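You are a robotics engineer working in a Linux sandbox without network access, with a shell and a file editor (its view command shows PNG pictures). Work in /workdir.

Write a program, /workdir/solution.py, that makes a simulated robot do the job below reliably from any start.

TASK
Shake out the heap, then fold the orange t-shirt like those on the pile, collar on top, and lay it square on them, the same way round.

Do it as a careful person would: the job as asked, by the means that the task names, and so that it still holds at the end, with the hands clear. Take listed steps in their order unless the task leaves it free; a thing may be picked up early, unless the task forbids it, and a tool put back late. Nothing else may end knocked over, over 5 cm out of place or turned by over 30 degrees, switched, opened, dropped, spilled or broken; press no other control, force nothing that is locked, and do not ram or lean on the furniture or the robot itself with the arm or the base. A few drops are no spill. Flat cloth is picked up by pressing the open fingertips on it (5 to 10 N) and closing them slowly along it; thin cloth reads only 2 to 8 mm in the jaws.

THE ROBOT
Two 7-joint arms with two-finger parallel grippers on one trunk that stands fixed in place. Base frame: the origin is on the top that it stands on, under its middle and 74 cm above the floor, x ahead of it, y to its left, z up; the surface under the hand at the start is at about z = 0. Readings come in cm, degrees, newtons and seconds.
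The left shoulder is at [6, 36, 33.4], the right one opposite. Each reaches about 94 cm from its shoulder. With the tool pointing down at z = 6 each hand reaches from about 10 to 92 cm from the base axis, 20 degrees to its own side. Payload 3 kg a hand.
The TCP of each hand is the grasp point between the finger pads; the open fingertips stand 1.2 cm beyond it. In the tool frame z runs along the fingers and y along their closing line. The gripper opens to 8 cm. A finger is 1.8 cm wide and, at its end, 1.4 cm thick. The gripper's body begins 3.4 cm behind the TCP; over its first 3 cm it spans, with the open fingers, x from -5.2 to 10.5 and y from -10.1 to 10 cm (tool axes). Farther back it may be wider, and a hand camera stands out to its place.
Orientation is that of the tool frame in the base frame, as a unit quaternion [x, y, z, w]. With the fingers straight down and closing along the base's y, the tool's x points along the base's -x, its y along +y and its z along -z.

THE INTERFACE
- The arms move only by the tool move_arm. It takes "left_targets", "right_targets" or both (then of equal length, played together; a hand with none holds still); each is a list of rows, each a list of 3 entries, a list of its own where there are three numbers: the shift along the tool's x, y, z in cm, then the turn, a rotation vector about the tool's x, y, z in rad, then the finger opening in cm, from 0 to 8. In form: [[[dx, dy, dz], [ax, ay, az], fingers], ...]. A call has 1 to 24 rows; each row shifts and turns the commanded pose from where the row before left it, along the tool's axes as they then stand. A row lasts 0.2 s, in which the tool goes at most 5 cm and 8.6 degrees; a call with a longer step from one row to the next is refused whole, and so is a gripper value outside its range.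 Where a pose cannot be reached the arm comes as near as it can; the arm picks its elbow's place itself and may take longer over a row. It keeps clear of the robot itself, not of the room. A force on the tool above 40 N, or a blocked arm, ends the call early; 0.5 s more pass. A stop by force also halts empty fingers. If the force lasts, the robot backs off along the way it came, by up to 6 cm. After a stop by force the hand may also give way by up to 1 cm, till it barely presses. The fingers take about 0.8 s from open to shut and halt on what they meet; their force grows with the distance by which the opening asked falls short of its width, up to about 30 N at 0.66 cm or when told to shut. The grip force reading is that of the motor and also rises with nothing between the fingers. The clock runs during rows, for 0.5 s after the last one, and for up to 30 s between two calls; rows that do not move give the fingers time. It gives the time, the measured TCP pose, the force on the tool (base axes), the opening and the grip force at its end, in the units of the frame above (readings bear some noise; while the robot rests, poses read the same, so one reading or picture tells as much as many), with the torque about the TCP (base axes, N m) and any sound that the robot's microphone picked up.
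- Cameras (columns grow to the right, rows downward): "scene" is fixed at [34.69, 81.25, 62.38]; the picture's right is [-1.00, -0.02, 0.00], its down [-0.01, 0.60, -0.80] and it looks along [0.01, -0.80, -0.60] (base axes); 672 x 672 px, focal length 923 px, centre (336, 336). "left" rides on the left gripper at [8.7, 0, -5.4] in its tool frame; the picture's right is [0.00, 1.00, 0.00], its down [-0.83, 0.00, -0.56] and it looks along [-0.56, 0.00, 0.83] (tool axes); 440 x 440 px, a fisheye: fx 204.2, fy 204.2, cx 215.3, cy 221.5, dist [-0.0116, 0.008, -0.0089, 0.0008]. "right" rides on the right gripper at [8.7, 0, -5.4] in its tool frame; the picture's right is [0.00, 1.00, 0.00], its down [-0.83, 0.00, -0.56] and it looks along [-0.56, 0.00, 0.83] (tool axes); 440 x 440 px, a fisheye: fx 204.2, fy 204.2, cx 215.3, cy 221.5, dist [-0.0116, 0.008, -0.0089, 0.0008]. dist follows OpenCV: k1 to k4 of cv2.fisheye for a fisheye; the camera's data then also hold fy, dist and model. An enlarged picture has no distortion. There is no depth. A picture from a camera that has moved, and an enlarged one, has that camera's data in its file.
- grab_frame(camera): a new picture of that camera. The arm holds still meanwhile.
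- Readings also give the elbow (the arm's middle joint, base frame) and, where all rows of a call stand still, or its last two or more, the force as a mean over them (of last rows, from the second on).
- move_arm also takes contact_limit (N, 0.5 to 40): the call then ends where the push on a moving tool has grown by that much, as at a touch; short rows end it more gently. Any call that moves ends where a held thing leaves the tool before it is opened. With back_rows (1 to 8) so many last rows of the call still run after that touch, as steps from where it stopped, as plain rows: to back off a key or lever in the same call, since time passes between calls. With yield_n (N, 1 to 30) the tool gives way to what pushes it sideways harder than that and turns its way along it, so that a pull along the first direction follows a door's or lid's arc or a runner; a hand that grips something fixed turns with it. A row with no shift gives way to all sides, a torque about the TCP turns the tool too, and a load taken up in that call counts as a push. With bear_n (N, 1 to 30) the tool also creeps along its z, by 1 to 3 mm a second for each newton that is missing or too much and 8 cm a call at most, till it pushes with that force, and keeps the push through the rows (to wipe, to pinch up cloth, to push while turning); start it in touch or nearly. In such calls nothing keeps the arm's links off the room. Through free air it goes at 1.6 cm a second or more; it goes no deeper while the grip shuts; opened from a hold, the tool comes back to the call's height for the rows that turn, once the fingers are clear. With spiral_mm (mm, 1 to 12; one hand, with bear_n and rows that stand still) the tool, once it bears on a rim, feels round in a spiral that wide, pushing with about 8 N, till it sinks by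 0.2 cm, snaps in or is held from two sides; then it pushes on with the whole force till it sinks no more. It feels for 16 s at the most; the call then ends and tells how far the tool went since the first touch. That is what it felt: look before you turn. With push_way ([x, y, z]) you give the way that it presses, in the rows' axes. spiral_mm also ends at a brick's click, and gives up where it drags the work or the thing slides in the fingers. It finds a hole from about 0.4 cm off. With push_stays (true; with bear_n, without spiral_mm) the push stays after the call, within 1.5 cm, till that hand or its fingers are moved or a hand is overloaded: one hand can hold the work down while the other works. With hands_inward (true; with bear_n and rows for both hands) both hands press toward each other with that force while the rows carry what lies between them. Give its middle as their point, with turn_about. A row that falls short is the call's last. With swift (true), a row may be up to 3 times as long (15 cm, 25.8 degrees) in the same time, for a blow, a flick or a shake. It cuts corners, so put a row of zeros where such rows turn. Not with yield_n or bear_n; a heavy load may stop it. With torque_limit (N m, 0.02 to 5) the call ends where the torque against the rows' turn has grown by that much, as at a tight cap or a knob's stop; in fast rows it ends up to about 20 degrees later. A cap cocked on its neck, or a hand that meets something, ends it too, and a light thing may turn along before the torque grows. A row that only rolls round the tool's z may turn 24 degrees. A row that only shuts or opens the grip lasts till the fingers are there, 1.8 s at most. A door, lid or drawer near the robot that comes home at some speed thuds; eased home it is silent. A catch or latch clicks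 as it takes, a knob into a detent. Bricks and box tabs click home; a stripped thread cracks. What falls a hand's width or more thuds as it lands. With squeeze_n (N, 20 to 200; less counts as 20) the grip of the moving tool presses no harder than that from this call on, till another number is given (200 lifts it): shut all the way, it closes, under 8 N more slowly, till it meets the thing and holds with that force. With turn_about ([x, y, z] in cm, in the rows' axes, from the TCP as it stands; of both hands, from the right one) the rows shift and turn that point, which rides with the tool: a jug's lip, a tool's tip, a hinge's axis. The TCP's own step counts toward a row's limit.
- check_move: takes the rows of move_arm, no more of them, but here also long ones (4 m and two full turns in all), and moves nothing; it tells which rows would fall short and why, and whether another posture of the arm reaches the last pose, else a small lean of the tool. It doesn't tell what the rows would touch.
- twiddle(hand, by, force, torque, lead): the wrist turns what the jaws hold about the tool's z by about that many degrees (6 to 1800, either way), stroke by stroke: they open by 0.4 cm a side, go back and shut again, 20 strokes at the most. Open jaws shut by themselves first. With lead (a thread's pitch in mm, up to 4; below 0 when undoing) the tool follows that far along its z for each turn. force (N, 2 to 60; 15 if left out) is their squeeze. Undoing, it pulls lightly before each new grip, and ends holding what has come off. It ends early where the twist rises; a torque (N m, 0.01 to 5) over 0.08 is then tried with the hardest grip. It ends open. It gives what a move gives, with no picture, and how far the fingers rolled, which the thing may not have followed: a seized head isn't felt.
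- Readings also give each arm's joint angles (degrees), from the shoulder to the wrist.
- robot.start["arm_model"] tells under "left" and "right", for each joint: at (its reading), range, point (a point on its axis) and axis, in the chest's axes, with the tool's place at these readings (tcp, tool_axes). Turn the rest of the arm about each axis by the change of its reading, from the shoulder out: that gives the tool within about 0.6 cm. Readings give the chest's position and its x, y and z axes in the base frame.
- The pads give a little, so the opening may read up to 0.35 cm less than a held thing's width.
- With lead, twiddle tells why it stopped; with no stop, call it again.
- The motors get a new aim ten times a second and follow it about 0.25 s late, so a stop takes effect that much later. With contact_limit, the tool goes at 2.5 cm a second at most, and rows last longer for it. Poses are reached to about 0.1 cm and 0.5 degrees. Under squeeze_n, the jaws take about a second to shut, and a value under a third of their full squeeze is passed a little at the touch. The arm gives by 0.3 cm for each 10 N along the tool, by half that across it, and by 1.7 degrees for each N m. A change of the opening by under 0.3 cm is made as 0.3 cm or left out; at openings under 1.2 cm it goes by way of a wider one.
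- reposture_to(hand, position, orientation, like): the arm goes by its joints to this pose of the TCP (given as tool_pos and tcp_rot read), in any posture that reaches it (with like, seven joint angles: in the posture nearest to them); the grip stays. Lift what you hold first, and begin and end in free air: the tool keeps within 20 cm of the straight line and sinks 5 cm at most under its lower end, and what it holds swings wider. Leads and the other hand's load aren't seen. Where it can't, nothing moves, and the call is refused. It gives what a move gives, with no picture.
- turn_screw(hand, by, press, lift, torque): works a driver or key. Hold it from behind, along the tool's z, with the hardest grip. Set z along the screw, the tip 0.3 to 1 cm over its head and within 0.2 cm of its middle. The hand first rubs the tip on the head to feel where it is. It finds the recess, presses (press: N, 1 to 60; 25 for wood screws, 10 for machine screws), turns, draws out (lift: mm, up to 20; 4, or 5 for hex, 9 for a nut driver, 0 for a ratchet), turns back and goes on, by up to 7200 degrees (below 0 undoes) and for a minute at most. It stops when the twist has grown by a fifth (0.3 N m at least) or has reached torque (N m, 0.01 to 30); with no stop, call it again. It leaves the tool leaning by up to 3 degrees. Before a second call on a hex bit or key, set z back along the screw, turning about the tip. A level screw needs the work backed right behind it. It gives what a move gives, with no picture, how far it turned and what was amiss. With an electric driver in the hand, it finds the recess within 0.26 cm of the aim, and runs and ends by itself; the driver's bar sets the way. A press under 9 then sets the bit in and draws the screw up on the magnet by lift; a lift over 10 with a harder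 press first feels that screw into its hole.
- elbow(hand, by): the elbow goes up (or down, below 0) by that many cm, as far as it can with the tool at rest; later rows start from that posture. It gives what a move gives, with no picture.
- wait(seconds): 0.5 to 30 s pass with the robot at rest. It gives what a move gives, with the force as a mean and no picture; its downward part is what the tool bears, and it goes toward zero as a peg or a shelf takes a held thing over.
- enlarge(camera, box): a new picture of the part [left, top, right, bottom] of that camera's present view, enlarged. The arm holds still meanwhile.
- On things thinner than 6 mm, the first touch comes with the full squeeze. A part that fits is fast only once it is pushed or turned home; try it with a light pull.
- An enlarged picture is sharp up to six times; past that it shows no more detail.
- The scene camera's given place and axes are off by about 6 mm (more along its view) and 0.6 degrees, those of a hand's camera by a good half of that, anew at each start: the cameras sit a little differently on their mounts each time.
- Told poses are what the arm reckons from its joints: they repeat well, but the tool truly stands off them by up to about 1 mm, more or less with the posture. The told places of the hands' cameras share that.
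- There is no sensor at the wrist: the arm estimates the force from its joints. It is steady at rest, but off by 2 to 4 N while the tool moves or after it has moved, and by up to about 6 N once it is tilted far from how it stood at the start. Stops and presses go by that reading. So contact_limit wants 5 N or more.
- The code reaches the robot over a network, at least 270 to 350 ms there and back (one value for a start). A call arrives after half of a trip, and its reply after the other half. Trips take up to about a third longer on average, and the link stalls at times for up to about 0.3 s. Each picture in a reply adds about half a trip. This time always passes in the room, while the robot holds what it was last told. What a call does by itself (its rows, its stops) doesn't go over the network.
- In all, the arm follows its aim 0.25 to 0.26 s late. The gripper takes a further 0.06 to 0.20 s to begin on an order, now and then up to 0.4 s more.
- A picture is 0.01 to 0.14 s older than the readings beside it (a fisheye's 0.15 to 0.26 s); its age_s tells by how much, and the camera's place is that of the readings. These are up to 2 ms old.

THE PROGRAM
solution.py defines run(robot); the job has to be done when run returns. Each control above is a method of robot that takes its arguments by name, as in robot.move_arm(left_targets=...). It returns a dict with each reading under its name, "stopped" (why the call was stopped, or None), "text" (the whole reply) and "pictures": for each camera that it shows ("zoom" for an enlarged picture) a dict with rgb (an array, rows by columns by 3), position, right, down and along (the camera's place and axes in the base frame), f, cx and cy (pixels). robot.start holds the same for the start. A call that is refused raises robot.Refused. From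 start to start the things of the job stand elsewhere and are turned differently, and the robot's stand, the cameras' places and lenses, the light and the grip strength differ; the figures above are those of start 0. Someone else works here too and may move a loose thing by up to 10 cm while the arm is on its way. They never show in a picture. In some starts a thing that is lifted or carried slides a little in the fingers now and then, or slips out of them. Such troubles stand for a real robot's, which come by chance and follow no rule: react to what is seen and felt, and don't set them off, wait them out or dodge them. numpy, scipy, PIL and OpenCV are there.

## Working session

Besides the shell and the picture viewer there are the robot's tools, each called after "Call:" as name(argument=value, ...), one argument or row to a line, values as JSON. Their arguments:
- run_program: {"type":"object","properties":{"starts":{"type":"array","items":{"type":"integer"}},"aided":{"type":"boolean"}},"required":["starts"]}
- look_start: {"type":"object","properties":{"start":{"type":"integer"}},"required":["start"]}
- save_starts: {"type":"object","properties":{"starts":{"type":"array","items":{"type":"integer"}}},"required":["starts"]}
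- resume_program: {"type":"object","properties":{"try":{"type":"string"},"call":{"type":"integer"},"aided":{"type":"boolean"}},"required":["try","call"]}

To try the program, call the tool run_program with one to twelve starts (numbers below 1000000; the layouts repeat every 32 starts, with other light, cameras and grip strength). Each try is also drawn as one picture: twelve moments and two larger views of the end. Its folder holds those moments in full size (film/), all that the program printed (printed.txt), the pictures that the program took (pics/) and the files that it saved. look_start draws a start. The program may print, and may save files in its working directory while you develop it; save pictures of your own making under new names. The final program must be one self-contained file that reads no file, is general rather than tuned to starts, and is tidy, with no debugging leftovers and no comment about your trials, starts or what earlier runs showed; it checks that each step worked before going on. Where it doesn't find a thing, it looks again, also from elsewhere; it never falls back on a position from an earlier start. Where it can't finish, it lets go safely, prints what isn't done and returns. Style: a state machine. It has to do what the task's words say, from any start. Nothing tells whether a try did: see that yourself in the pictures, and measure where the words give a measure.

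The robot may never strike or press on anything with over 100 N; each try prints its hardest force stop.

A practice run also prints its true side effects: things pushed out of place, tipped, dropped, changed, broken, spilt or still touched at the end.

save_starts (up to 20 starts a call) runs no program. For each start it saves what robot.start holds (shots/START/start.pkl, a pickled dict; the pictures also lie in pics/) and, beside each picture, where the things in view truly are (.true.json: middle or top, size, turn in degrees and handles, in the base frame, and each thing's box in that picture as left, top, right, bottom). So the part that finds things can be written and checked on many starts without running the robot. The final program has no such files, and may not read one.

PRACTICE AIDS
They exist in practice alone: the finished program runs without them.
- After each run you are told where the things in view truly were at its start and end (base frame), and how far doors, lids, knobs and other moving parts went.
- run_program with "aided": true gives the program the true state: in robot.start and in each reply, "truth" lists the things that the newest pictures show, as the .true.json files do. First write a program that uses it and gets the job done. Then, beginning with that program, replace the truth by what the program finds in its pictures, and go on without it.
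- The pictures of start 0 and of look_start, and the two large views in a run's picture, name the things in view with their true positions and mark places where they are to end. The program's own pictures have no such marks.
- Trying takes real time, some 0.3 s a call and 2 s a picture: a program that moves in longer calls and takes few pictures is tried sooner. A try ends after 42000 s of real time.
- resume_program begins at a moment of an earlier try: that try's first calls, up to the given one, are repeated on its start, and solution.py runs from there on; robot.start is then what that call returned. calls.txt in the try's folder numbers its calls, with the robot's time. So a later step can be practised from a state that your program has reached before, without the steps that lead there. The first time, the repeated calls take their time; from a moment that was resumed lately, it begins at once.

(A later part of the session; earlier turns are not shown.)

```bash
cd /workdir; cat src/c_motion.py
```

```text
# ---------------------------------------------------------------- moving

UPPER_ARM, FOREARM = 32.7, 39.3
FOREARM_KINK = 12.0     # between the forearm's own axis and the line from elbow to wrist
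WRIST_BEHIND_TCP = 20.7
WRIST_OFFSET = 8.8
# The gripper, its camera and the wrist as balls in the tool frame: x, y, z, radius. The first four lie on its axis.
HAND_BALLS = np.array(
    [(0, 0, 0, -2), (0, 0, -6.9, 3.3), (0, 0, -14, 5.2), (0, 0, -WRIST_BEHIND_TCP, 5.5), (0, 0, -25, 5)]
    + [(0, y, -6.9, 3.3) for y in (-7, -3.5, 3.5, 7)]
    + [(0, y, z, 1.2) for y in (-9.1, 9.1) for z in (-4.7, -9.2)]
    + [(8.5, 0, -5.6, 2.2), (5, 0, -8, 1.8), (-3.1, 0, -5.6, 2.2), (5, 0, -13.5, 4)], float)
# The forearm as balls: share of the way from its end to the elbow, offset toward the other arm, radius.
FOREARM_BALLS = np.array([(1, 0, 7), (0.65, 0, 6), (0.33, 5, 5), (0, 8, 5.2), (0, 0, 6)])
BALL_RADII = np.r_[HAND_BALLS[:, 3], FOREARM_BALLS[:, 2]]
# How far apart the balls of the two arms have to stay. The robot itself keeps each forearm's end off the other hand.
BALLS_APART = BALL_RADII[:, None] + BALL_RADII + 1.0
BALLS_APART[-1, :4] = BALLS_APART[:4, -1] = 17.0
# The ways the wrist may lean away from upright, in degrees toward x and toward y.
LEANS = np.array([(a, b) for a in range(-55, 56, 5) for b in range(-55, 56, 5) if np.hypot(a, b) <= 56], float)
LEAN_CHANGE_COSTS = (cdist(LEANS, LEANS) / 9) ** 2
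IMPOSSIBLE = 1000.0
PINCH_RISE = 0.5


def tilt(lean):
    return Rotation.from_rotvec(np.asarray(lean) @ [[0, 1, 0], [-1, 0, 0]], degrees=True).as_matrix()


def upright(yaw):
    """Tool axes for fingers pointing down; at yaw 0 they close along y, the camera toward the robot."""
    c, s = heading(yaw)
    return np.array([[-c, -s, 0], [-s, c, 0], [0, 0, -1]])


def attitude(yaw, lean):
    return tilt(lean) @ upright(yaw)


TILTS = tilt(LEANS)


def fingertip_drop(axes, gap):
    """How much lower the lowest fingertip reaches with these tool axes than with upright ones."""
    return float(np.abs(axes[2]) @ [0.9, gap / 2 + 1.4, 1.2]) - 1.2


@dataclass
class Aim:
    """Where a hand is to be. It leans as asked if there is room.

    With exact, the fingertips keep the heights asked: the lower one as that of upright jaws at this place.
    """
    place: np.ndarray
    yaw: float
    gap: float
    lean: tuple = (0.0, 0.0)
    exact: bool = False

    def to(self, place, **changes):
        return replace(self, place=np.asarray(place, float), **{"exact": False, **changes})

    def part_way(self, goal, share):
        return replace(goal, place=self.place + share * (goal.place - self.place),
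                       yaw=self.yaw + share * (goal.yaw - self.yaw),
                       gap=self.gap + share * (goal.gap - self.gap),
                       exact=goal.exact and (self.exact or share == 1))


@dataclass
class Room:
    """What the hands have to keep clear of. Until they are seen, the bounds lie close."""
    shoulders: dict
    wall: float = 48.0
    left: float = 52.0
    right: float = -58.0
    pile: Box = None
    pots: list = field(default_factory=list)

    def clearance(self, points):
        x, y, z = np.moveaxis(points, -1, 0)
        gaps = [z, self.wall - x, y - self.right, np.maximum(self.left - y, z - RAILING_HEIGHT),
                np.hypot(x, y) - 5.5]
        gaps += [np.maximum(np.hypot(x - s[0], y - s[1]), z - s[2]) - 8.0 for s in self.shoulders.values()]
        gaps += [np.maximum(np.hypot(x - p[0], y - p[1]) - 6.5, z - POT_HEIGHT) for p in self.pots]
        if self.pile:
            beyond = np.abs(self.pile.local(points)) - vec(self.pile.length, self.pile.width) / 2
            gaps.append(np.maximum(np.maximum(beyond[..., 0], beyond[..., 1]) - 1.0, z - PILE_HEIGHT))
        return reduce(np.minimum, gaps)

    def arm(self, hand, place, axes):
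        """For one or many attitudes of a hand, with the elbow up: the centres of the arm's balls,
        how far the arm is stretched, and how far the wrist is bent down."""
        shoulder, fingers = self.shoulders[hand], axes[..., 2]
        wrist = place - WRIST_BEHIND_TCP * fingers
        offset = homeward = unit(square_to(fingers, shoulder - wrist))
        for _ in range(2):
            end = wrist + WRIST_OFFSET * offset
            stretch = np.linalg.norm(end - shoulder, axis=-1, keepdims=True)
            out = (end - shoulder) / stretch
            up = unit(square_to(out, vec(0, 0, 1)))
            dip = np.arccos(np.clip((FOREARM ** 2 + stretch ** 2 - UPPER_ARM ** 2) / (2 * FOREARM * stretch), -1, 1))
            to_elbow, along = (np.sin(a) * up - np.cos(a) * out for a in (dip, dip + np.radians(FOREARM_KINK)))
            slant = square_to(fingers, along)
            bend = np.sum(slant * homeward, -1, keepdims=True)
            offset = unit(slant + (np.abs(bend) - bend + 0.1) * homeward)
        ways = np.stack([FOREARM * to_elbow, SIDE[hand] * np.cross(offset, fingers)], -2)
        balls = np.concatenate([place + HAND_BALLS[:, :3] @ np.swapaxes(axes, -1, -2),
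                                (wrist + WRIST_OFFSET * offset)[..., None, :] + FOREARM_BALLS[:, :2] @ ways], -2)
        return balls, stretch[..., 0], np.degrees(np.arctan2(bend[..., 0], -np.sum(along * fingers, -1)))

    def strain(self, hand, aim, other_balls=None):
        """For each lean, how bad it is at this aim: too close to things, or near the arm's limits."""
        axes = TILTS @ upright(aim.yaw)
        balls, stretch, bend = self.arm(hand, aim.place, axes)
        room = (self.clearance(balls) - BALL_RADII).min(1)
        if other_balls is not None:
            apart = cdist(balls.reshape(-1, 3), other_balls).reshape(len(LEANS), *BALLS_APART.shape)
            room = np.minimum(room, (apart - BALLS_APART).min((1, 2)))
        out = (aim.place - WRIST_BEHIND_TCP * axes[..., 2] - self.shoulders[hand])[:, :2]
        twist = SIDE[hand] * (aim.yaw - np.degrees(np.arctan2(out[:, 1], out[:, 0])))
        slope = np.degrees(np.abs(np.arcsin(axes[:, 2, 1]) - np.arcsin(attitude(aim.yaw, aim.lean)[2, 1])))

        def over(value, limit, scale):
            return (np.maximum(value - limit, 0) / scale) ** 2

        cost = ((np.linalg.norm(LEANS - aim.lean, axis=1) / 20) ** 2 + over(-room, -1.6, 0.4)
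                + over(-stretch, -28, 2.0) + over(stretch, 66.5, 0.8)
                + over(-np.linalg.norm(out, axis=1), -24, 2.5) + over(-bend, -28, 10.0)
                + over(np.abs(twist + 45), 140, 6.0) + aim.exact * over(slope, 0, 3.0))
        return cost + IMPOSSIBLE * ((room < 0.3) | (stretch < 22.5) | (stretch > 70.3) | (np.abs(twist + 45) > 162))

    def effort(self, steps):
        """How hard these steps would be, the hands leaning as suits them best."""
        totals = []
        for step in steps:
            balls, costs = {}, {}
            for hand in list(step) * len(step):
                cost = self.strain(hand, step[hand], balls.get(OTHER[hand]))
                costs[hand] = cost.min()
                balls[hand] = self.arm(hand, step[hand].place, attitude(step[hand].yaw, LEANS[cost.argmin()]))[0]
            totals.append(sum(costs.values()))
            if totals[-1] >= IMPOSSIBLE:
                break
        return max(totals) + 0.3 * np.mean(totals)


def smoothest_leans(costs, first_lean):
    """The run of leans with the least cost and change, and the worst cost on the way."""
    total = costs[0] + (np.linalg.norm(LEANS - first_lean, axis=1) / 9) ** 2
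    came_from = []
    for cost in costs[1:]:
        options = LEAN_CHANGE_COSTS + total
        came_from.append(options.argmin(1))
        total = options[np.arange(len(LEANS)), came_from[-1]] + cost
    chosen = [total.argmin()]
    for back in reversed(came_from):
        chosen.insert(0, back[chosen[0]])
    return LEANS[chosen], max(cost[k] for cost, k in zip(costs, chosen))


class Arms:
    """Moves both hands along steps given in the base frame, and takes their pictures."""

    def __init__(self, robot):
        self.robot = robot
        self.readings = start = robot.start
        chest, chest_axes = np.array(start["chest position"]), np.array(start["chest axes"])
        self.room = Room({h: chest + np.array(start["arm_model"][h]["point"][1]) @ chest_axes for h in HANDS})
        self.aims = {h: Aim(self.place(h), 0.0, 8.0) for h in HANDS}
        self.adopt_readings()
        self.mounts = {h: self.in_tool_frame(h, start["pictures"][h]) for h in HANDS}

    def place(self, hand):
        return np.array(self.readings[f"{hand}_tool_pos"])

    def axes(self, hand):
        return Rotation.from_quat(self.readings[f"{hand}_tcp_rot"]).as_matrix()

    def gap(self, hand):
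        return self.readings[f"{hand}_finger_gap"]

    def lean(self, hand):
        up = -self.axes(hand)[:, 2]
        return unit(up[:2]) * np.degrees(np.arccos(np.clip(up[2], -1, 1)))

    def adopt_readings(self):
        """Takes the measured poses as the present aims."""
        for hand, aim in self.aims.items():
            turn = attitude(aim.yaw, self.lean(hand)).T @ self.axes(hand)
            self.aims[hand] = aim.to(self.place(hand), yaw=aim.yaw - bearing(turn[:, 0]))

    def in_tool_frame(self, hand, picture):
        mount = {key: value for key, value in picture.items() if key != "rgb"}
        mount["position"] = self.axes(hand).T @ (picture["position"] - self.place(hand))
        mount.update({key: self.axes(hand).T @ picture[key] for key in ("right", "down", "along")})
        return mount

    def camera(self, hand):
        camera = dict(self.mounts[hand])
        camera.update({key: self.axes(hand) @ camera[key] for key in ("position", "right", "down", "along")})
        camera["position"] = camera["position"] + self.place(hand)
        return camera

    def picture(self, hand, places=None):
        """The hand camera's whole picture, or an enlargement that holds these places."""
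        if places is not None:
            u, v = project(self.camera(hand), places)
            half = max(np.ptp(u), np.ptp(v)) / 2 + 4
            column, row = (u.min() + u.max()) / 2, (v.min() + v.max()) / 2
            box = np.round([column - half, row - half, column + half, row + half]).astype(int)
            if box.min() >= 0 and box.max() <= 440 and half < 150:
                return self.robot.enlarge(camera=hand, box=box.tolist())["pictures"]["zoom"]
        return self.robot.grab_frame(camera=hand)["pictures"][hand]

    def track(self, steps, speed):
        """Cuts the steps into rows. A step may give a number of rows under "rows"."""
        last, rows = dict(self.aims), []
        for step in steps:
            goal = {hand: step.get(hand, last[hand]) for hand in HANDS}
            need = max(max(np.linalg.norm(goal[h].place - last[h].place) / speed,
                           abs(goal[h].yaw - last[h].yaw) / 12) for h in HANDS)
            count = max(step.get("rows", 1), int(np.ceil(need - 1e-6)))
            rows += [{h: last[h].part_way(goal[h], (k + 1) / count) for h in HANDS} for k in range(count)]
            last = goal
        return rows

    def leans_for(self, hand, rows, other_axes):
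        """One hand's tool axes for each row, and the worst cost on the way."""
        other = OTHER[hand]
        costs = [self.room.strain(hand, row[hand], self.room.arm(other, row[other].place, other_axes[k])[0]
                                  if other_axes else None) for k, row in enumerate(rows)]
        # A hand that starts in a tight spot must still be able to leave it.
        for row, cost in zip(rows, costs):
            if cost.min() < IMPOSSIBLE or np.linalg.norm(row[hand].place - self.place(hand)) > 6:
                break
            cost -= IMPOSSIBLE
        leans, worst = smoothest_leans(costs, self.lean(hand))
        return [attitude(row[hand].yaw, lean) for row, lean in zip(rows, leans)], worst

    def plan(self, rows, hands):
        """Tool axes for each row of the moving hands, so that they keep clear of the room and each other."""
        for order in permutations(hands):
            axes, worst = {h: [self.axes(h)] * len(rows) for h in HANDS if h not in hands}, {}
            for hand in order + order[:-1]:
                axes[hand], worst[hand] = self.leans_for(hand, rows, axes.get(OTHER[hand]))
            if max(worst.values()) < IMPOSSIBLE:
                return axes
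        raise Trouble(f"the {max(worst, key=worst.get)} hand has no room for its next move")

    def move(self, steps, speed=4.6, keep_lean=False, **options):
        """Goes through the steps, each a dict of hand to Aim; speed is in cm a row."""
        hands = [hand for hand in HANDS if any(hand in step for step in steps)]
        rows = self.track(steps, speed)
        axes = {h: [self.axes(h)] * len(rows) for h in hands} if keep_lean else self.plan(rows, hands)
        poses = {h: [(self.place(h), self.axes(h), None)] for h in hands}
        for k, row in enumerate(rows):
            row.update({h: row[h].to(row[h].place + [0, 0, fingertip_drop(axes[h][k], row[h].gap)])
                        for h in hands if row[h].exact})
            turns = {h: Rotation.from_matrix(poses[h][-1][1].T @ axes[h][k]).as_rotvec() for h in hands}
            parts = max(1, int(np.ceil(max(np.linalg.norm(turn) for turn in turns.values()) / np.radians(8.4))))
            for hand in hands:
                place, start_axes, _ = poses[hand][-1]
                poses[hand] += [(place + share * (row[hand].place - place),
                                 start_axes @ Rotation.from_rotvec(share * turns[hand]).as_matrix(), row[hand].gap)
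                                for share in np.arange(1, parts + 1) / parts]
        self.aims.update({hand: rows[-1][hand] for hand in hands})
        self.send(poses, options)
        short = max(np.linalg.norm(self.place(h) - self.aims[h].place) for h in hands)
        if "bear_n" in options or short > 1.5:
            self.adopt_readings()
        if short > 2.5 and "bear_n" not in options:
            raise Trouble("a hand did not get to its place")

    def send(self, poses, options):
        count = len(next(iter(poses.values()))) - 1
        for part in np.array_split(np.arange(count), -(-count // 24)):
            targets = {f"{hand}_targets": [
                [(run[k][1].T @ (run[k + 1][0] - run[k][0])).tolist(),
                 Rotation.from_matrix(run[k][1].T @ run[k + 1][1]).as_rotvec().tolist(), float(run[k + 1][2])]
                for k in part] for hand, run in poses.items()}
            try:
                self.readings = self.robot.move_arm(**targets, **options)
                reason = self.readings["stopped"]
            except self.robot.Refused as refusal:
                reason = str(refusal)
            if reason:
                self.adopt_readings()
                raise Trouble(reason)

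    def raise_elbows(self):
        """Brings an arm that has wandered into a twisted posture back, its elbow up."""
        for hand in HANDS:
            shoulder = self.room.shoulders[hand]
            axis = unit(self.room.arm(hand, self.place(hand), self.axes(hand))[0][-1] - shoulder)
            elbow = np.array(self.readings[f"{hand}_elbow"]) - shoulder
            spoke = elbow - axis * (elbow @ axis)
            sunk = np.linalg.norm(spoke) * np.sqrt(1 - axis[2] ** 2) - spoke[2]
            joints = np.array(self.readings[f"{hand}_joint angles"])
            try:
                if abs(joints[2]) > 60 and abs(joints[1]) < 30 and self.place(hand)[2] > 30:
                    joints[[0, 2, 4]] = -SIDE[hand] * bearing(axis), 0, 0
                    self.readings = self.robot.reposture_to(hand=hand, position=self.place(hand).tolist(),
                                                            orientation=self.readings[f"{hand}_tcp_rot"],
                                                            like=joints.tolist())
                elif sunk > 1.3:
                    self.readings = self.robot.elbow(hand=hand, by=float(sunk))
            except self.robot.Refused:
                pass

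    def pinch(self, grips, drift=None, force=7.0):
        """Comes down open on the cloth, presses, and closes along it. Gives the thickness in each pair of jaws.

        drift shifts a hand while it closes, so that one finger moves less than the other.
        """
        self.move([{**{h: grip.to(grip.place + [0, 0, height], exact=height < 2) for h, grip in grips.items()},
                    "rows": rows} for height, rows in ((4.5, 1), (1.4, 1), (0, 2))])
        pressed = {h: self.aims[h] for h in grips}
        closing = [{h: replace(aim, gap=0.0) for h, aim in pressed.items()}]
        if drift:
            closing = [{**{h: aim.to(aim.place + at(share * drift[h], rise), gap=aim.gap * (1 - share))
                           for h, aim in pressed.items()}, "rows": rows}
                       for share, rise, rows in ((0.7, 0, 4), (1, PINCH_RISE, 2))]
        try:
            self.move([{**pressed, "rows": 7}, *closing], keep_lean=True, bear_n=force)
        except Trouble:
            if max(self.gap(hand) for hand in grips) > 1.3:
                raise
        return {hand: self.gap(hand) for hand in grips}
```

```bash
cd /workdir; sed -n 1,280p src/d_task.py
```

```text
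# ---------------------------------------------------------------- the job

PRESS_HEIGHT = 2.3
EDGE_BITE = 1.0         # how far inside an edge the open jaws are centred
EDGE_DRIFT = 1.6        # their shift while closing, which keeps the finger on the cloth still
PILE_RIM = 0.7          # the lower shirts stand out of the top one by this much
TIME_FOR_FRESH_STARTS = 650.0
TIME_LIMIT = 1000.0
SHORT_SLEEVE = 2.0      # a cuff that lies this much nearer the middle than a smooth one is drawn out
WIPE = 3.0


def closing_along(way):
    """The yaw at which the fingers close along this direction."""
    return bearing(way) - 90


def turns_of(yaws):
    """Every way round that the hands can be turned with their fingers closing along the same lines."""
    choices = [[wrapped(yaw, 180) + half_turn for half_turn in (-180, 0, 180)] for yaw in yaws.values()]
    return [dict(zip(yaws, choice)) for choice in product(*choices)]


def pair(x, y, z, span, yaws):
    """A step with the closed hands side by side, span apart."""
    return {h: Aim(vec(x, y + SIDE[h] * span / 2, z), yaws[h], 0.0) for h in HANDS}


def arc(starts, ends, count, rise=0.75):
    """Steps that swing held cloth over a fold line, from the start aims to the end aims."""
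    steps = []
    for angle in np.pi * np.arange(1, count + 1) / count:
        step = {}
        for hand, end in ends.items():
            chord = end.place - starts[hand].place
            place = starts[hand].place + chord * (1 - np.cos(angle)) / 2
            step[hand] = end.to(place + [0, 0, rise * np.linalg.norm(chord) / 2 * np.sin(angle)])
        steps.append(step)
    return steps


class Job:
    """The state machine: each state is a method that returns the next state's name.

    Every state that handles the shirt is followed by one that looks at the outcome and chooses the next.
    """
    LOOKING_STATES = ("survey", "inspect", "inspect_sides", "inspect_packet", "check")

    def __init__(self, robot):
        self.arms = Arms(robot)
        self.room = self.arms.room
        self.table_colours = {hand: PlanView(robot.start["pictures"][hand], 0, (22, 48, -10, 50)).table_colour
                              for hand in HANDS}
        self.start_picture = robot.start["pictures"]["right"]
        self.shirt_near = vec(38, 28)
        self.shirt = self.ends = self.hem = self.spread = self.packet = self.handle = self.side = self.flap = None
        self.history = []       # the steps carried out since the shirt was last hung up by one corner
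        self.trail = []         # the way that the hands have come with the cloth
        self.last_look = "survey"
        self.troubles = 0
        self.left_to_do = "the shirt is not shaken out, folded or laid on the pile"

    # ------------------------------------------------------------ looking

    def view(self, hand, picture, height, box=None):
        box = box or (2, self.room.wall - 0.5, self.room.right + 0.5, self.room.left - 0.5)
        return PlanView(picture, height, box, self.table_colours[hand])

    def lookout(self, over):
        return Aim(vec(np.clip(over[0] + 4, 34, self.room.wall - 13), over[1], 38), 0.0, 8.0, (10.0, 0.0))

    def out_of_the_way(self, hand, ys):
        """Where a hand waits while the other one works at these distances to the left."""
        y = SIDE[hand] * max(np.max(SIDE[hand] * np.asarray(ys)) + 29, 20)
        return self.lookout((32, np.clip(y, self.room.right + 14, self.room.left - 4)))

    def go_look(self, hand, over):
        """Takes one camera over a place, and the other hand out of its way."""
        y = np.clip(over[1], self.room.right + 16, self.room.left - 14)
        goal = {hand: self.lookout((over[0], y)), OTHER[hand]: self.out_of_the_way(OTHER[hand], y)}
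        if any(np.linalg.norm(goal[h].place - self.arms.place(h)) > 3 or abs(self.arms.aims[h].yaw) > 5
               for h in HANDS):
            self.travel(goal)

    def travel(self, goal):
        """Moves empty hands through the air; when their ways cross, one after the other."""
        self.arms.raise_elbows()
        here = self.arms.aims
        clear = {h: here[h].to(at(here[h].place, max(here[h].place[2], 13))) for h in HANDS}
        over = {h: aim.to(at(aim.place, max(aim.place[2], 13))) for h, aim in goal.items()}
        routes = [[clear, over]]
        routes += [[clear, {first: over[first]}, over] for first in HANDS]
        routes += [[clear, {first: over[first].to(over[first].place + [0, 14 * SIDE[first], 8])},
                    {OTHER[first]: over[OTHER[first]]}, over] for first in HANDS]
        least = self.room.effort([clear, over])
        efforts = []
        for route in routes:
            efforts.append(self.room.effort(self.arms.track(route, 8.0)[1:]))
            if efforts[-1] < least + 6:
                break
        self.arms.move(routes[int(np.argmin(efforts))])
        self.arms.raise_elbows()

    def orange_things(self, hand, picture, height):
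        view = self.view(hand, picture, height)
        shapes = view.blobs(view.orange() | view.yellow(), 60)
        return [shape for shape in shapes
                if shape.area > 220 or all(np.linalg.norm(shape.centre - pot) > 9 for pot in self.room.pots)]

    def find_shirt(self, height=0.6):
        """The shirt's outline, seen from straight above."""
        places = [self.shirt_near, vec(36, 30), vec(36, 0), vec(36, -32), vec(56, 10)]
        centred = False
        while places:
            over = places.pop(0)
            hand = "left" if over[1] > -12 else "right"
            self.go_look(hand, over)
            shapes = self.orange_things(hand, self.arms.picture(hand), height)
            if not shapes:
                continue
            self.shirt_near = shapes[0].centre
            if not centred and np.linalg.norm(self.lookout(self.shirt_near).place - self.arms.place(hand)) > 7:
                places.insert(0, self.shirt_near)
                centred = True
                continue
            rim = shapes[0].outline[::8]
            rim = rim + 2.5 * (rim - self.shirt_near) / np.linalg.norm(rim - self.shirt_near, axis=1)[:, None]
            picture = self.arms.picture(hand, np.c_[rim, np.full(len(rim), height)])
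            self.shirt = (self.orange_things(hand, picture, height) or shapes)[0]
            return self.shirt
        raise Trouble("the orange shirt is nowhere to be seen")

    def find_pile(self):
        """Measures the pile and notes the pots beside it."""
        known = [self.room.pile.centre] if self.room.pile else []
        for over in known + [vec(34, -32), vec(50, -40), vec(30, -15), vec(36, 20)]:
            hand = "right" if over[1] < 10 else "left"
            self.go_look(hand, over)
            picture = self.arms.picture(hand)
            pile = find_pile(self.view(hand, picture, PILE_HEIGHT - 0.2))
            if pile:
                self.room.pile = pile
                tops = self.view(hand, picture, POT_HEIGHT - 2)
                self.room.pots = [shape.centre for shape in tops.blobs(tops.orange(), 50)
                                  if shape.area < 220 and shape.centre[1] < pile.centre[1]]
                return pile
        raise Trouble("the pile is nowhere to be seen")

    def pile_edge(self, near=0.0, far=200.0):
        """How far to the left the pile reaches between these distances from the robot."""
        pile = self.room.pile
        side = np.array([pile.place(a * pile.length, b * pile.width)
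                         for a in np.linspace(-0.52, 0.52, 15) for b in np.linspace(-0.5, 0.56, 9)])
        return max(side[(side[:, 0] > near) & (side[:, 0] < far), 1], default=-60.0)

    def side_outline(self, side):
        """The outline as distances down from the collar and out to the left or right side."""
        down, aside = self.spread.local(self.shirt.outline)
        return down, SIDE[side] * aside

    def cuff(self, side):
        """The middle of that side's cuff, or whatever edge lies there, as distances down and out."""
        down, aside = self.side_outline(side)
        index = np.argmax(aside - 0.6 * (down - CUFF_DOWN - 0.5) ** 2)
        return down[index], aside[index]

    def fold_line(self, side):
        """How far from the middle a side is folded."""
        return self.room.pile.width / 2 - 0.1 - 0.3 * (side == "right")

    def overhang(self, side):
        """The point of a side that lies farthest out, if that is well beyond the fold line."""
        down, aside = self.side_outline(side)
        index = np.argmax(aside)
        if aside[index] > self.fold_line(side) + 2.0:
            return np.median(down[aside > aside[index] - 0.5]), aside[index]
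        return None

    # ------------------------------------------------------------ handling

    def with_idle_hand(self, plan):
        """A plan (a list of steps) completed by a waiting place for the hand that it doesn't use."""
        idle = {OTHER[h]: self.out_of_the_way(OTHER[h], [step[h].place[1] for step in plan])
                for h in plan[0] if OTHER[h] not in plan[0]}
        return [{**step, **idle} for step in plan]

    def easiest(self, plans, drawbacks=None):
        """The plan that strains the arms least; after trouble, the runners-up get their turn."""
        efforts = np.array([self.room.effort(self.with_idle_hand(plan)) for plan in plans])
        if not plans or efforts.min() >= IMPOSSIBLE:
            raise Trouble("the hands have no room to take the shirt there")
        efforts += [sum(abs(aim.yaw) for aim in plan[0].values()) / 200 for plan in plans]
        efforts += drawbacks or 0
        good = [index for index in np.argsort(efforts) if efforts[index] < efforts.min() + 15]
        return plans[good[self.troubles % len(good)]]

    def take(self, plan, **options):
        """Pinches the cloth at a plan's first step, and makes sure that every hand has some."""
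        self.travel(self.with_idle_hand(plan)[0])
        gaps = self.arms.pinch(plan[0], **options)
        if min(gaps.values()) < 0.08:
            raise Trouble("a pinch came up empty")
        self.trail = [{h: self.arms.aims[h].to(self.arms.place(h) + [0, 0, 1]) for h in plan[0]}]

    def carry(self, steps, **options):
        """Moves with the cloth held, and makes sure that it is still held."""
        hands = list(self.trail[0])
        self.trail += [{h: step[h] for h in hands} for step in steps]
        self.arms.move(steps, **options)
        if any(self.arms.gap(hand) < 0.05 for hand in hands):
            raise Trouble("the cloth slipped out of the fingers")

    def let_go(self, hands, opening=3.0, wipe=None):
        """Opens and lifts the hands; on the way they may wipe the pinched ridge flat."""
        held = {h: replace(self.arms.aims[h], lean=tuple(self.arms.lean(h))) for h in hands}
        wipe = wipe or dict.fromkeys(hands, vec(0, 0))
        self.trail = []
        self.arms.move([{**{h: aim.to(aim.place + at(share * wipe[h], rise), gap=opening) for h, aim in held.items()},
                         "rows": rows} for share, rise, rows in ((0, 0.2, 3), (1, 0.5, 2), (1, 5, 2))]
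                       + [{h: aim.to(aim.place + [0, 2 * SIDE[h], 10], gap=opening) for h, aim in held.items()}])

    def shake(self):
        held = {hand: self.arms.aims[hand] for hand in self.trail[0]}
        jerks = [{h: aim.to(aim.place - [0, 0, dip]) for h, aim in held.items()} for dip in (9, 9, 0, 0) * 2]
        self.arms.move(jerks, speed=12.0, keep_lean=True, swift=True)

    def start_afresh(self, handle):
        """Has the shirt hung up again by the corner near this place."""
        self.handle = handle
        self.left_to_do = "the shirt is not folded or laid on the pile"
        return "hang"

    # ------------------------------------------------------------ states: shaking out

    def survey(self):
        """Finds the walls, the table's edge and the pile."""
        self.arms.move([{h: aim.to(at(aim.place, 38)) for h, aim in self.arms.aims.items()}], keep_lean=True)
        x, y, _ = self.start_picture["position"]
        self.room.wall = table_end(self.view("right", self.start_picture, 0, (x - 5, 110, y - 15, y + 15)),
                                   0, 1) or self.room.wall
        self.go_look("right", (32, -30))
        left, right = (self.arms.picture(hand) for hand in HANDS)
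        self.room.wall = table_end(self.view("right", right, 0, (25, 110, -22, 8)), 0, 1) or self.room.wall
        self.room.left = table_end(self.view("left", left, 0, (16, 45, 20, 100)), 1, 1) or self.room.left
        self.room.right = -100.0
        beyond_pile = self.find_pile().corners()[:, 1].min() - 3
        self.room.right = table_end(self.view("right", right, 0, (14, 45, -100, beyond_pile)), 1, -1) or -60.0
        shapes = self.orange_things("left", left, 3.0)
        if shapes:
            self.shirt_near = shapes[0].centre
        return "inspect"

    def inspect(self):
        """Looks how the shirt lies, and chooses what brings it nearer to lying open."""
        shirt = self.find_shirt()
        if not self.history:
            return "hang"
        self.hem = next((hem for hem in find_hems(shirt) if hem.error < 5.0), None)
        if self.hem:
            return "fold_across"
        self.ends = far_ends(shirt) if self.history[-1] == "hang" else next_ends(shirt)
        if np.linalg.norm(self.ends[0] - self.ends[1]) > 30 and self.history.count("shake_open") < 4:
            return "shake_open"
        return self.start_afresh(far_ends(shirt)[0])

    def hang(self):
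        """Lifts the shirt by one corner, shakes it, and draws it out along the table."""
        x, end = min(38.0, self.room.wall - 14), max(-18.0, self.pile_edge(24, 48) + 6)
        corners = flaps(self.shirt)
        if self.handle is not None:
            corners.sort(key=lambda flap: np.linalg.norm(flap[0] - self.handle))
        plans, drawbacks = [], []
        for rank, (corner, along, inward) in enumerate(corners[:3]):
            grip = corner + 2.3 * along + 1.3 * inward
            height = PRESS_HEIGHT + PILE_HEIGHT * self.room.pile.covers(grip)
            above = np.maximum(grip + 8 * unit(self.shirt.centre - corner), [32, -100])
            turn = wrapped(90 - bearing(self.shirt.centre - corner))
            for hand, share in product(HANDS, (1, 0)):
                for yaws in turns_of({hand: closing_along(along)}):
```

```bash
cd /workdir; sed -n 280,540p src/d_task.py
```

```text
                for yaws in turns_of({hand: closing_along(along)}):
                    first, last = yaws[hand], yaws[hand] + share * turn
                    plans.append([{hand: Aim(at(grip, height), first, 3.0, tuple(-15 * inward), exact=True)},
                                  {hand: Aim(at(grip, 22), first, 0.0)}, {hand: Aim(at(above, 55), last, 0.0)},
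                                  {hand: Aim(vec(x, end + 36, 57), last, 0.0)}, {hand: Aim(vec(x, end, 3), last, 0.0)}])
                    drawbacks.append(30 * rank + 6 * (1 - share))
        plan = self.easiest(plans, drawbacks)
        hanging, drawn_out = plan[-2:]
        self.take(plan)
        self.history, self.handle = [], None
        self.carry(plan[1:-1])
        self.shake()
        self.carry([{h: aim.to(aim.place + [0, 2, -12]) for h, aim in hanging.items()},
                    {h: aim.to(aim.place + [0, 2, 6]) for h, aim in drawn_out.items()}, drawn_out])
        self.let_go(drawn_out)
        self.shirt_near = vec(x, end + 22)
        return "inspect"

    def shake_open(self):
        """Holds the shirt up by two ends, shakes it open, and lays it down away from the robot."""
        ends = dict(zip(HANDS, self.ends))
        inward = {h: self.shirt.inward(ends[h]) for h in HANDS}
        grips = {h: ends[h] + 2.4 * inward[h] for h in HANDS}
        span = min(np.linalg.norm(grips["left"] - grips["right"]) + 0.5, SLEEVE_SPAN - 3)
        turns = {h: wrapped(-SIDE[h] * 90 - bearing(inward[h])) for h in HANDS}
        y = max(0.0, self.pile_edge() + 19)
        far = min(60.0, self.room.wall - 11)

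        def plan_for(yaws, share, near):
            after = {h: yaws[h] + share * turns[h] for h in HANDS}
            lay = [(max(near + 5, 32), 50), (near, 35), (far, max(near + 33 - far, 7)), (far, 7)]
            return ([{h: Aim(at(grips[h], PRESS_HEIGHT), yaws[h], 4.0, exact=True) for h in HANDS}]
                    + [pair(x, y, z, span, after) for x, z in lay])

        choices = list(product(turns_of({h: bearing(inward[h]) for h in HANDS}), (1, 0.4), (0, 3, 6)))
        plan = self.easiest([plan_for(yaws, share, np.clip(far - 24, 18, 31) + more) for yaws, share, more in choices],
                            [20 * (1 - share) + 3 * more for _, share, more in choices])
        self.take(plan)
        self.carry([{h: aim.to(at(aim.place, 20), gap=0.0) for h, aim in plan[0].items()}, plan[1]])
        self.shake()
        self.carry(plan[2:])
        self.let_go(HANDS)
        self.shirt_near = vec((plan[2]["left"].place[0] + far) / 2 + 2, y)
        return "inspect"

    # ------------------------------------------------------------ states: folding

    def fold_across(self):
        """Shakes the shirt by the hem's corners, spreads it back up with the collar toward the robot,
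        and brings the hem back up to the shoulders."""
        up, across = self.hem.up, leftward(left_of(self.hem.up))
        inward = {h: unit(up - SIDE[h] * across) for h in HANDS}
        grips = {}
        for hand in HANDS:
            ideal = self.hem.middle + SIDE[hand] * self.hem.width / 2 * across
            corner = self.shirt.outline[np.argmin(np.linalg.norm(self.shirt.outline - ideal, axis=1))]
            grips[hand] = corner + 1.3 * inward[hand]
        span = np.linalg.norm(grips["left"] - grips["right"]) - EDGE_DRIFT
        turn = wrapped(90 - bearing(across))
        hang, length = SHIRT_LENGTH - 2.5, self.room.pile.length + 1.3
        radius = hang - 2.7 - length

        def plan_for(yaws, top):
            after = {h: yaws[h] + turn for h in HANDS}
            y = max(0.0, self.pile_edge() + 19, self.pile_edge(top + 8, top + 22) + 26)
            far = min(top + hang, self.room.wall - 8.5)
            lay = [(32, 54), (top, hang + 4.5), (top + 4, hang - 3.5), (top + 20, hang - 19.5),
                   (far, top + hang - far + 2.6)]
            back = [(top + hang - radius * (1 - cos), 3.2 + 0.75 * radius * sin)
                    for cos, sin in map(heading, np.linspace(20, 180, 9))]
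            return ([{h: Aim(at(grips[h], PRESS_HEIGHT), yaws[h], 3.5, exact=True) for h in HANDS}]
                    + [pair(x, y, z, span, after) for x, z in lay + [(x, z) for x, z in back if x < far - 0.5]])

        nearest = np.interp(self.room.wall, [50, 55, 65, 70], [12, 15, 17, 21])
        choices = list(product(turns_of({h: closing_along(inward[h]) for h in HANDS}), (0, 1.5, 3, 5)))
        plan = self.easiest([plan_for(yaws, nearest + more) for yaws, more in choices], [5 * more for _, more in choices])
        self.take(plan, drift={h: EDGE_DRIFT * inward[h] for h in HANDS})
        self.carry([{h: self.arms.aims[h].to(at(self.arms.place(h)[:2] + 6 * up, 22), gap=0.0) for h in HANDS}, plan[1]])
        self.shake()
        self.carry([plan[2], {**plan[2], "rows": 3}], speed=3.5)
        self.carry(plan[3:6], speed=3.8)
        self.carry(plan[6:], speed=3.5)
        self.let_go(HANDS)
        self.spread = Spread(np.mean([plan[2][h].place[:2] for h in HANDS], 0) + [2.5, 0], vec(1, 0), length)
        self.shirt_near = self.spread.place(length / 2, 0)
        self.left_to_do = "the shirt is not folded or laid on the pile"
        return "inspect_sides"

    def inspect_sides(self):
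        """Looks at the shirt folded across, and chooses whether to smooth its sleeves or which side to fold."""
        since_laid = list(takewhile(lambda step: step != "fold_across", self.history[::-1]))
        folds = {side: since_laid.count(f"fold_side {side}") for side in HANDS}
        shirt = self.find_shirt(0.7 + 0.2 * sum(map(bool, folds.values())))
        self.spread = spread = fit_spread(shirt, self.spread, {
            side: self.fold_line(side) if folds[side] else SHIRT_HALF_WIDTH for side in HANDS})
        shoulder = spread.place(4, -SHIRT_HALF_WIDTH)
        if not any(folds.values()):
            cuffs = {side: self.cuff(side) for side in HANDS}
            if spread.misfit > 2.0 or abs(spread.length - self.room.pile.length - PILE_RIM) > 3.0:
                self.ends = [spread.place(cuffs[side][0], SIDE[side] * cuffs[side][1]) for side in HANDS]
                return "shake_open" if self.history.count("shake_open") < 4 else self.start_afresh(shoulder)
            if min(aside for _, aside in cuffs.values()) < CUFF_ASIDE - SHORT_SLEEVE and not since_laid + [1] * self.troubles:
                return "draw_sleeves"
        if self.troubles > 3:
            return self.start_afresh(shoulder)
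        for self.side in HANDS:
            self.flap = self.overhang(self.side) if folds[self.side] else self.cuff(self.side)
            if self.flap and folds[self.side] < 3:
                return "fold_side"
        return "inspect_packet"

    def edge_plans(self, moves, height):
        """Plans for hands that each take a point of a side's edge to a new distance from the middle."""
        spread = self.spread
        return [[{h: Aim(at(spread.place(down, SIDE[side] * (aside - EDGE_BITE)), PRESS_HEIGHT), yaws[h], 3.5, exact=True)
                  for h, (side, down, aside, _) in moves.items()},
                 {h: Aim(at(spread.place(down, SIDE[side] * goal), height), yaws[h], 0.0)
                  for h, (side, down, _, goal) in moves.items()}]
                for yaws in turns_of(dict.fromkeys(moves, bearing(spread.down)))]

    def draw_sleeves(self):
        """Takes both cuffs, and draws them apart until the cloth between them is taut."""
        cuffs = {side: self.cuff(side) for side in HANDS}
        plan = self.easiest(self.edge_plans({h: (h, down, aside, max(aside, CUFF_ASIDE + 0.5) - EDGE_BITE - EDGE_DRIFT)
                                             for h, (down, aside) in cuffs.items()}, 2.6))
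        self.take(plan, drift={h: -EDGE_DRIFT * SIDE[h] * left_of(self.spread.down) for h in HANDS})
        self.carry([{h: self.arms.aims[h].to(at(self.arms.place(h), 2.6), gap=0.0) for h in HANDS}], keep_lean=True)
        with suppress(Trouble):
            self.arms.move(plan[1:], speed=0.45, keep_lean=True, contact_limit=6)
        self.let_go(HANDS)
        return "inspect_sides"

    def fold_side(self):
        """Folds what lies beyond one side's fold line onto the back."""
        (down, aside), line = self.flap, self.fold_line(self.side)
        inward = -SIDE[self.side] * left_of(self.spread.down)
        move = self.side, down, aside, min(2 * line - (aside - EDGE_BITE - EDGE_DRIFT), line - 3)
        height = 3.0 if self.side == "left" else 3.6
        plan = self.easiest([plan for hand in HANDS for plan in self.edge_plans({hand: move}, height)])
        self.take(plan, drift=dict.fromkeys(plan[0], EDGE_DRIFT * inward))
        self.carry(arc(self.arms.aims, plan[1], 9))
        self.let_go(plan[0], wipe=dict.fromkeys(plan[0], WIPE * inward))
        return "inspect_sides"

    # ------------------------------------------------------------ states: laying it on the pile

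    def inspect_packet(self):
        """Measures the pile once more, and the folded shirt lying face down."""
        pile = self.find_pile()
        shirt = self.find_shirt(1.3)
        self.packet = packet = box_around(shirt, -self.spread.down)
        self.left_to_do = "the shirt is not laid on the pile"
        if (abs(packet.length - pile.length - PILE_RIM) < 3 and abs(packet.width - pile.width) < 3.5
                and packet.excess(shirt.outline) < 3 and self.troubles <= 3):
            return "stack"
        return self.start_afresh(packet.place(packet.length / 2, packet.width / 2))

    def stack(self):
        """Lifts the folded shirt by its fold, and lays it on the pile collar first, which turns its front up."""
        packet, pile = self.packet, self.room.pile
        floor = PILE_HEIGHT * pile.covers(packet.centre)
        span, hang, splay = 13.4, packet.length - 0.5, 20
        fold, across = packet.place(1.2 - packet.length / 2, 0), leftward(left_of(packet.forward))
        turn = wrapped(bearing(pile.forward) - bearing(packet.forward), 180)

        def over_pile(ahead, z, yaws):
            places = {h: pile.place(ahead - pile.length / 2, SIDE[h] * span / 2) for h in HANDS}
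            reach = np.linalg.norm(places["left"] - self.room.shoulders["left"][:2])
            cramped = max(places["left"][0] - self.room.wall + 8, places["right"][0] - self.room.wall + 8,
                          1.3 * (reach - 88), 0)
            return {h: Aim(at(places[h] - cramped * pile.forward, PILE_HEIGHT + z), yaws[h] + turn, 0.0,
                           tuple(splay * SIDE[h] * left_of(pile.forward))) for h in HANDS}

        def plan_for(yaws, early):
            grips = {h: Aim(at(fold + SIDE[h] * span / 2 * across, floor + PRESS_HEIGHT + 0.2), yaws[h], 6.0,
                            tuple(splay * SIDE[h] * across - (5 if floor else 15) * packet.forward), exact=True)
                     for h in HANDS}
            lift = [{h: aim.to(at(aim.place[:2] + back * packet.forward, z), gap=0.0) for h, aim in grips.items()}
                    for back, z in ((4, floor + 10), (8, floor + 19), (3, PILE_HEIGHT + hang + 3))]
            lay = [(hang + 3.5, hang + 4), (hang + 3.0, hang + 1), (hang - 1, hang - 2.5), (hang - 9, hang - 10.5),
                   (6.0 + early, 5.5 + early), (3.3 + early, 3.2 + early)]
            return [grips] + lift + [over_pile(ahead, z, yaws) for ahead, z in lay]

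        choices = list(product(turns_of(dict.fromkeys(HANDS, closing_along(packet.forward))), (0, 1.3, 2.6, 4)))
        plan = self.easiest([plan_for(*choice) for choice in choices], [5 * early for _, early in choices])
        self.take(plan, drift=dict.fromkeys(HANDS, 2.6 * packet.forward), force=9.0)
        self.carry(plan[1:5], speed=4.0)
        self.carry(plan[5:], speed=3.0)
        self.let_go(HANDS, 3.5)
        self.shirt_near = pile.centre
        return "check"

    def check(self):
        """Compares the laid shirt with the pile under it."""
        pile = self.room.pile
        shirt = self.find_shirt(PILE_HEIGHT + 1.8)
        self.packet = laid = box_around(shirt, pile.forward)
        sizes = vec(laid.length - pile.length, laid.width - pile.width) - PILE_RIM
        edges = np.abs(pile.local(laid.centre)) + np.abs(sizes) / 2
        askew = abs(wrapped(bearing(laid.forward) - bearing(pile.forward)))
        neat = shows_print(shirt) and np.abs(sizes).max() < 2.5 and laid.excess(shirt.outline) < 1.5
        if neat and edges.max() < 2.3 and askew < 8:
            self.left_to_do = None
            return "done"
        self.left_to_do = "the shirt does not lie neat and square on the pile"
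        if neat and self.history.count("stack") < 3:
            return "stack"
        if self.arms.readings["time_s"] > TIME_FOR_FRESH_STARTS:
            return "done"
        return self.start_afresh(laid.place(laid.length / 2, -laid.width / 2))

    # ------------------------------------------------------------ states: trouble

    def recover(self):
        """Takes whatever is still held back the way it came, lets go, and has the shirt looked at again."""
        trail, self.trail = self.trail, []
        if trail and any(self.arms.gap(hand) > 0.05 for hand in trail[0]):
            reached = np.argmin([sum(np.linalg.norm(aim.place - self.arms.place(h)) for h, aim in step.items())
                                 for step in trail])
            self.arms.move(trail[max(reached - 1, 0)::-1])
        busy = [hand for hand in HANDS if self.arms.gap(hand) < 2.5 or self.arms.place(hand)[2] < 10]
        if busy:
            self.arms.move([{h: self.arms.aims[h].to(self.arms.place(h) + [0, 0, 1]) for h in busy}], keep_lean=True)
            self.let_go(busy)
        return self.last_look

    def give_up(self):
        """Opens the hands where they are and lifts them clear."""
        for hand in HANDS:
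            with suppress(Trouble):
                self.let_go([hand])
        return "done"

    def run(self, state="survey"):
        while state != "done":
            if state in self.LOOKING_STATES:
                self.last_look = state
                if self.troubles > 12 or (self.arms.readings["time_s"] > TIME_LIMIT and state != "check"):
                    state = "give_up"
            try:
                following = getattr(self, state)()
                if state not in self.LOOKING_STATES and state != "recover":
                    self.history.append(f"{state} {self.side}" if state == "fold_side" else state)
                    self.troubles = 0
            except Trouble as trouble:
                print(f"{state}: {trouble}")
                self.troubles += 1
                following = "recover" if self.troubles <= 14 else "give_up"
            state = following
        print(f"Not done: {self.left_to_do}." if self.left_to_do else "The shirt lies folded on the pile.")


def run(robot):
    Job(robot).run()
```

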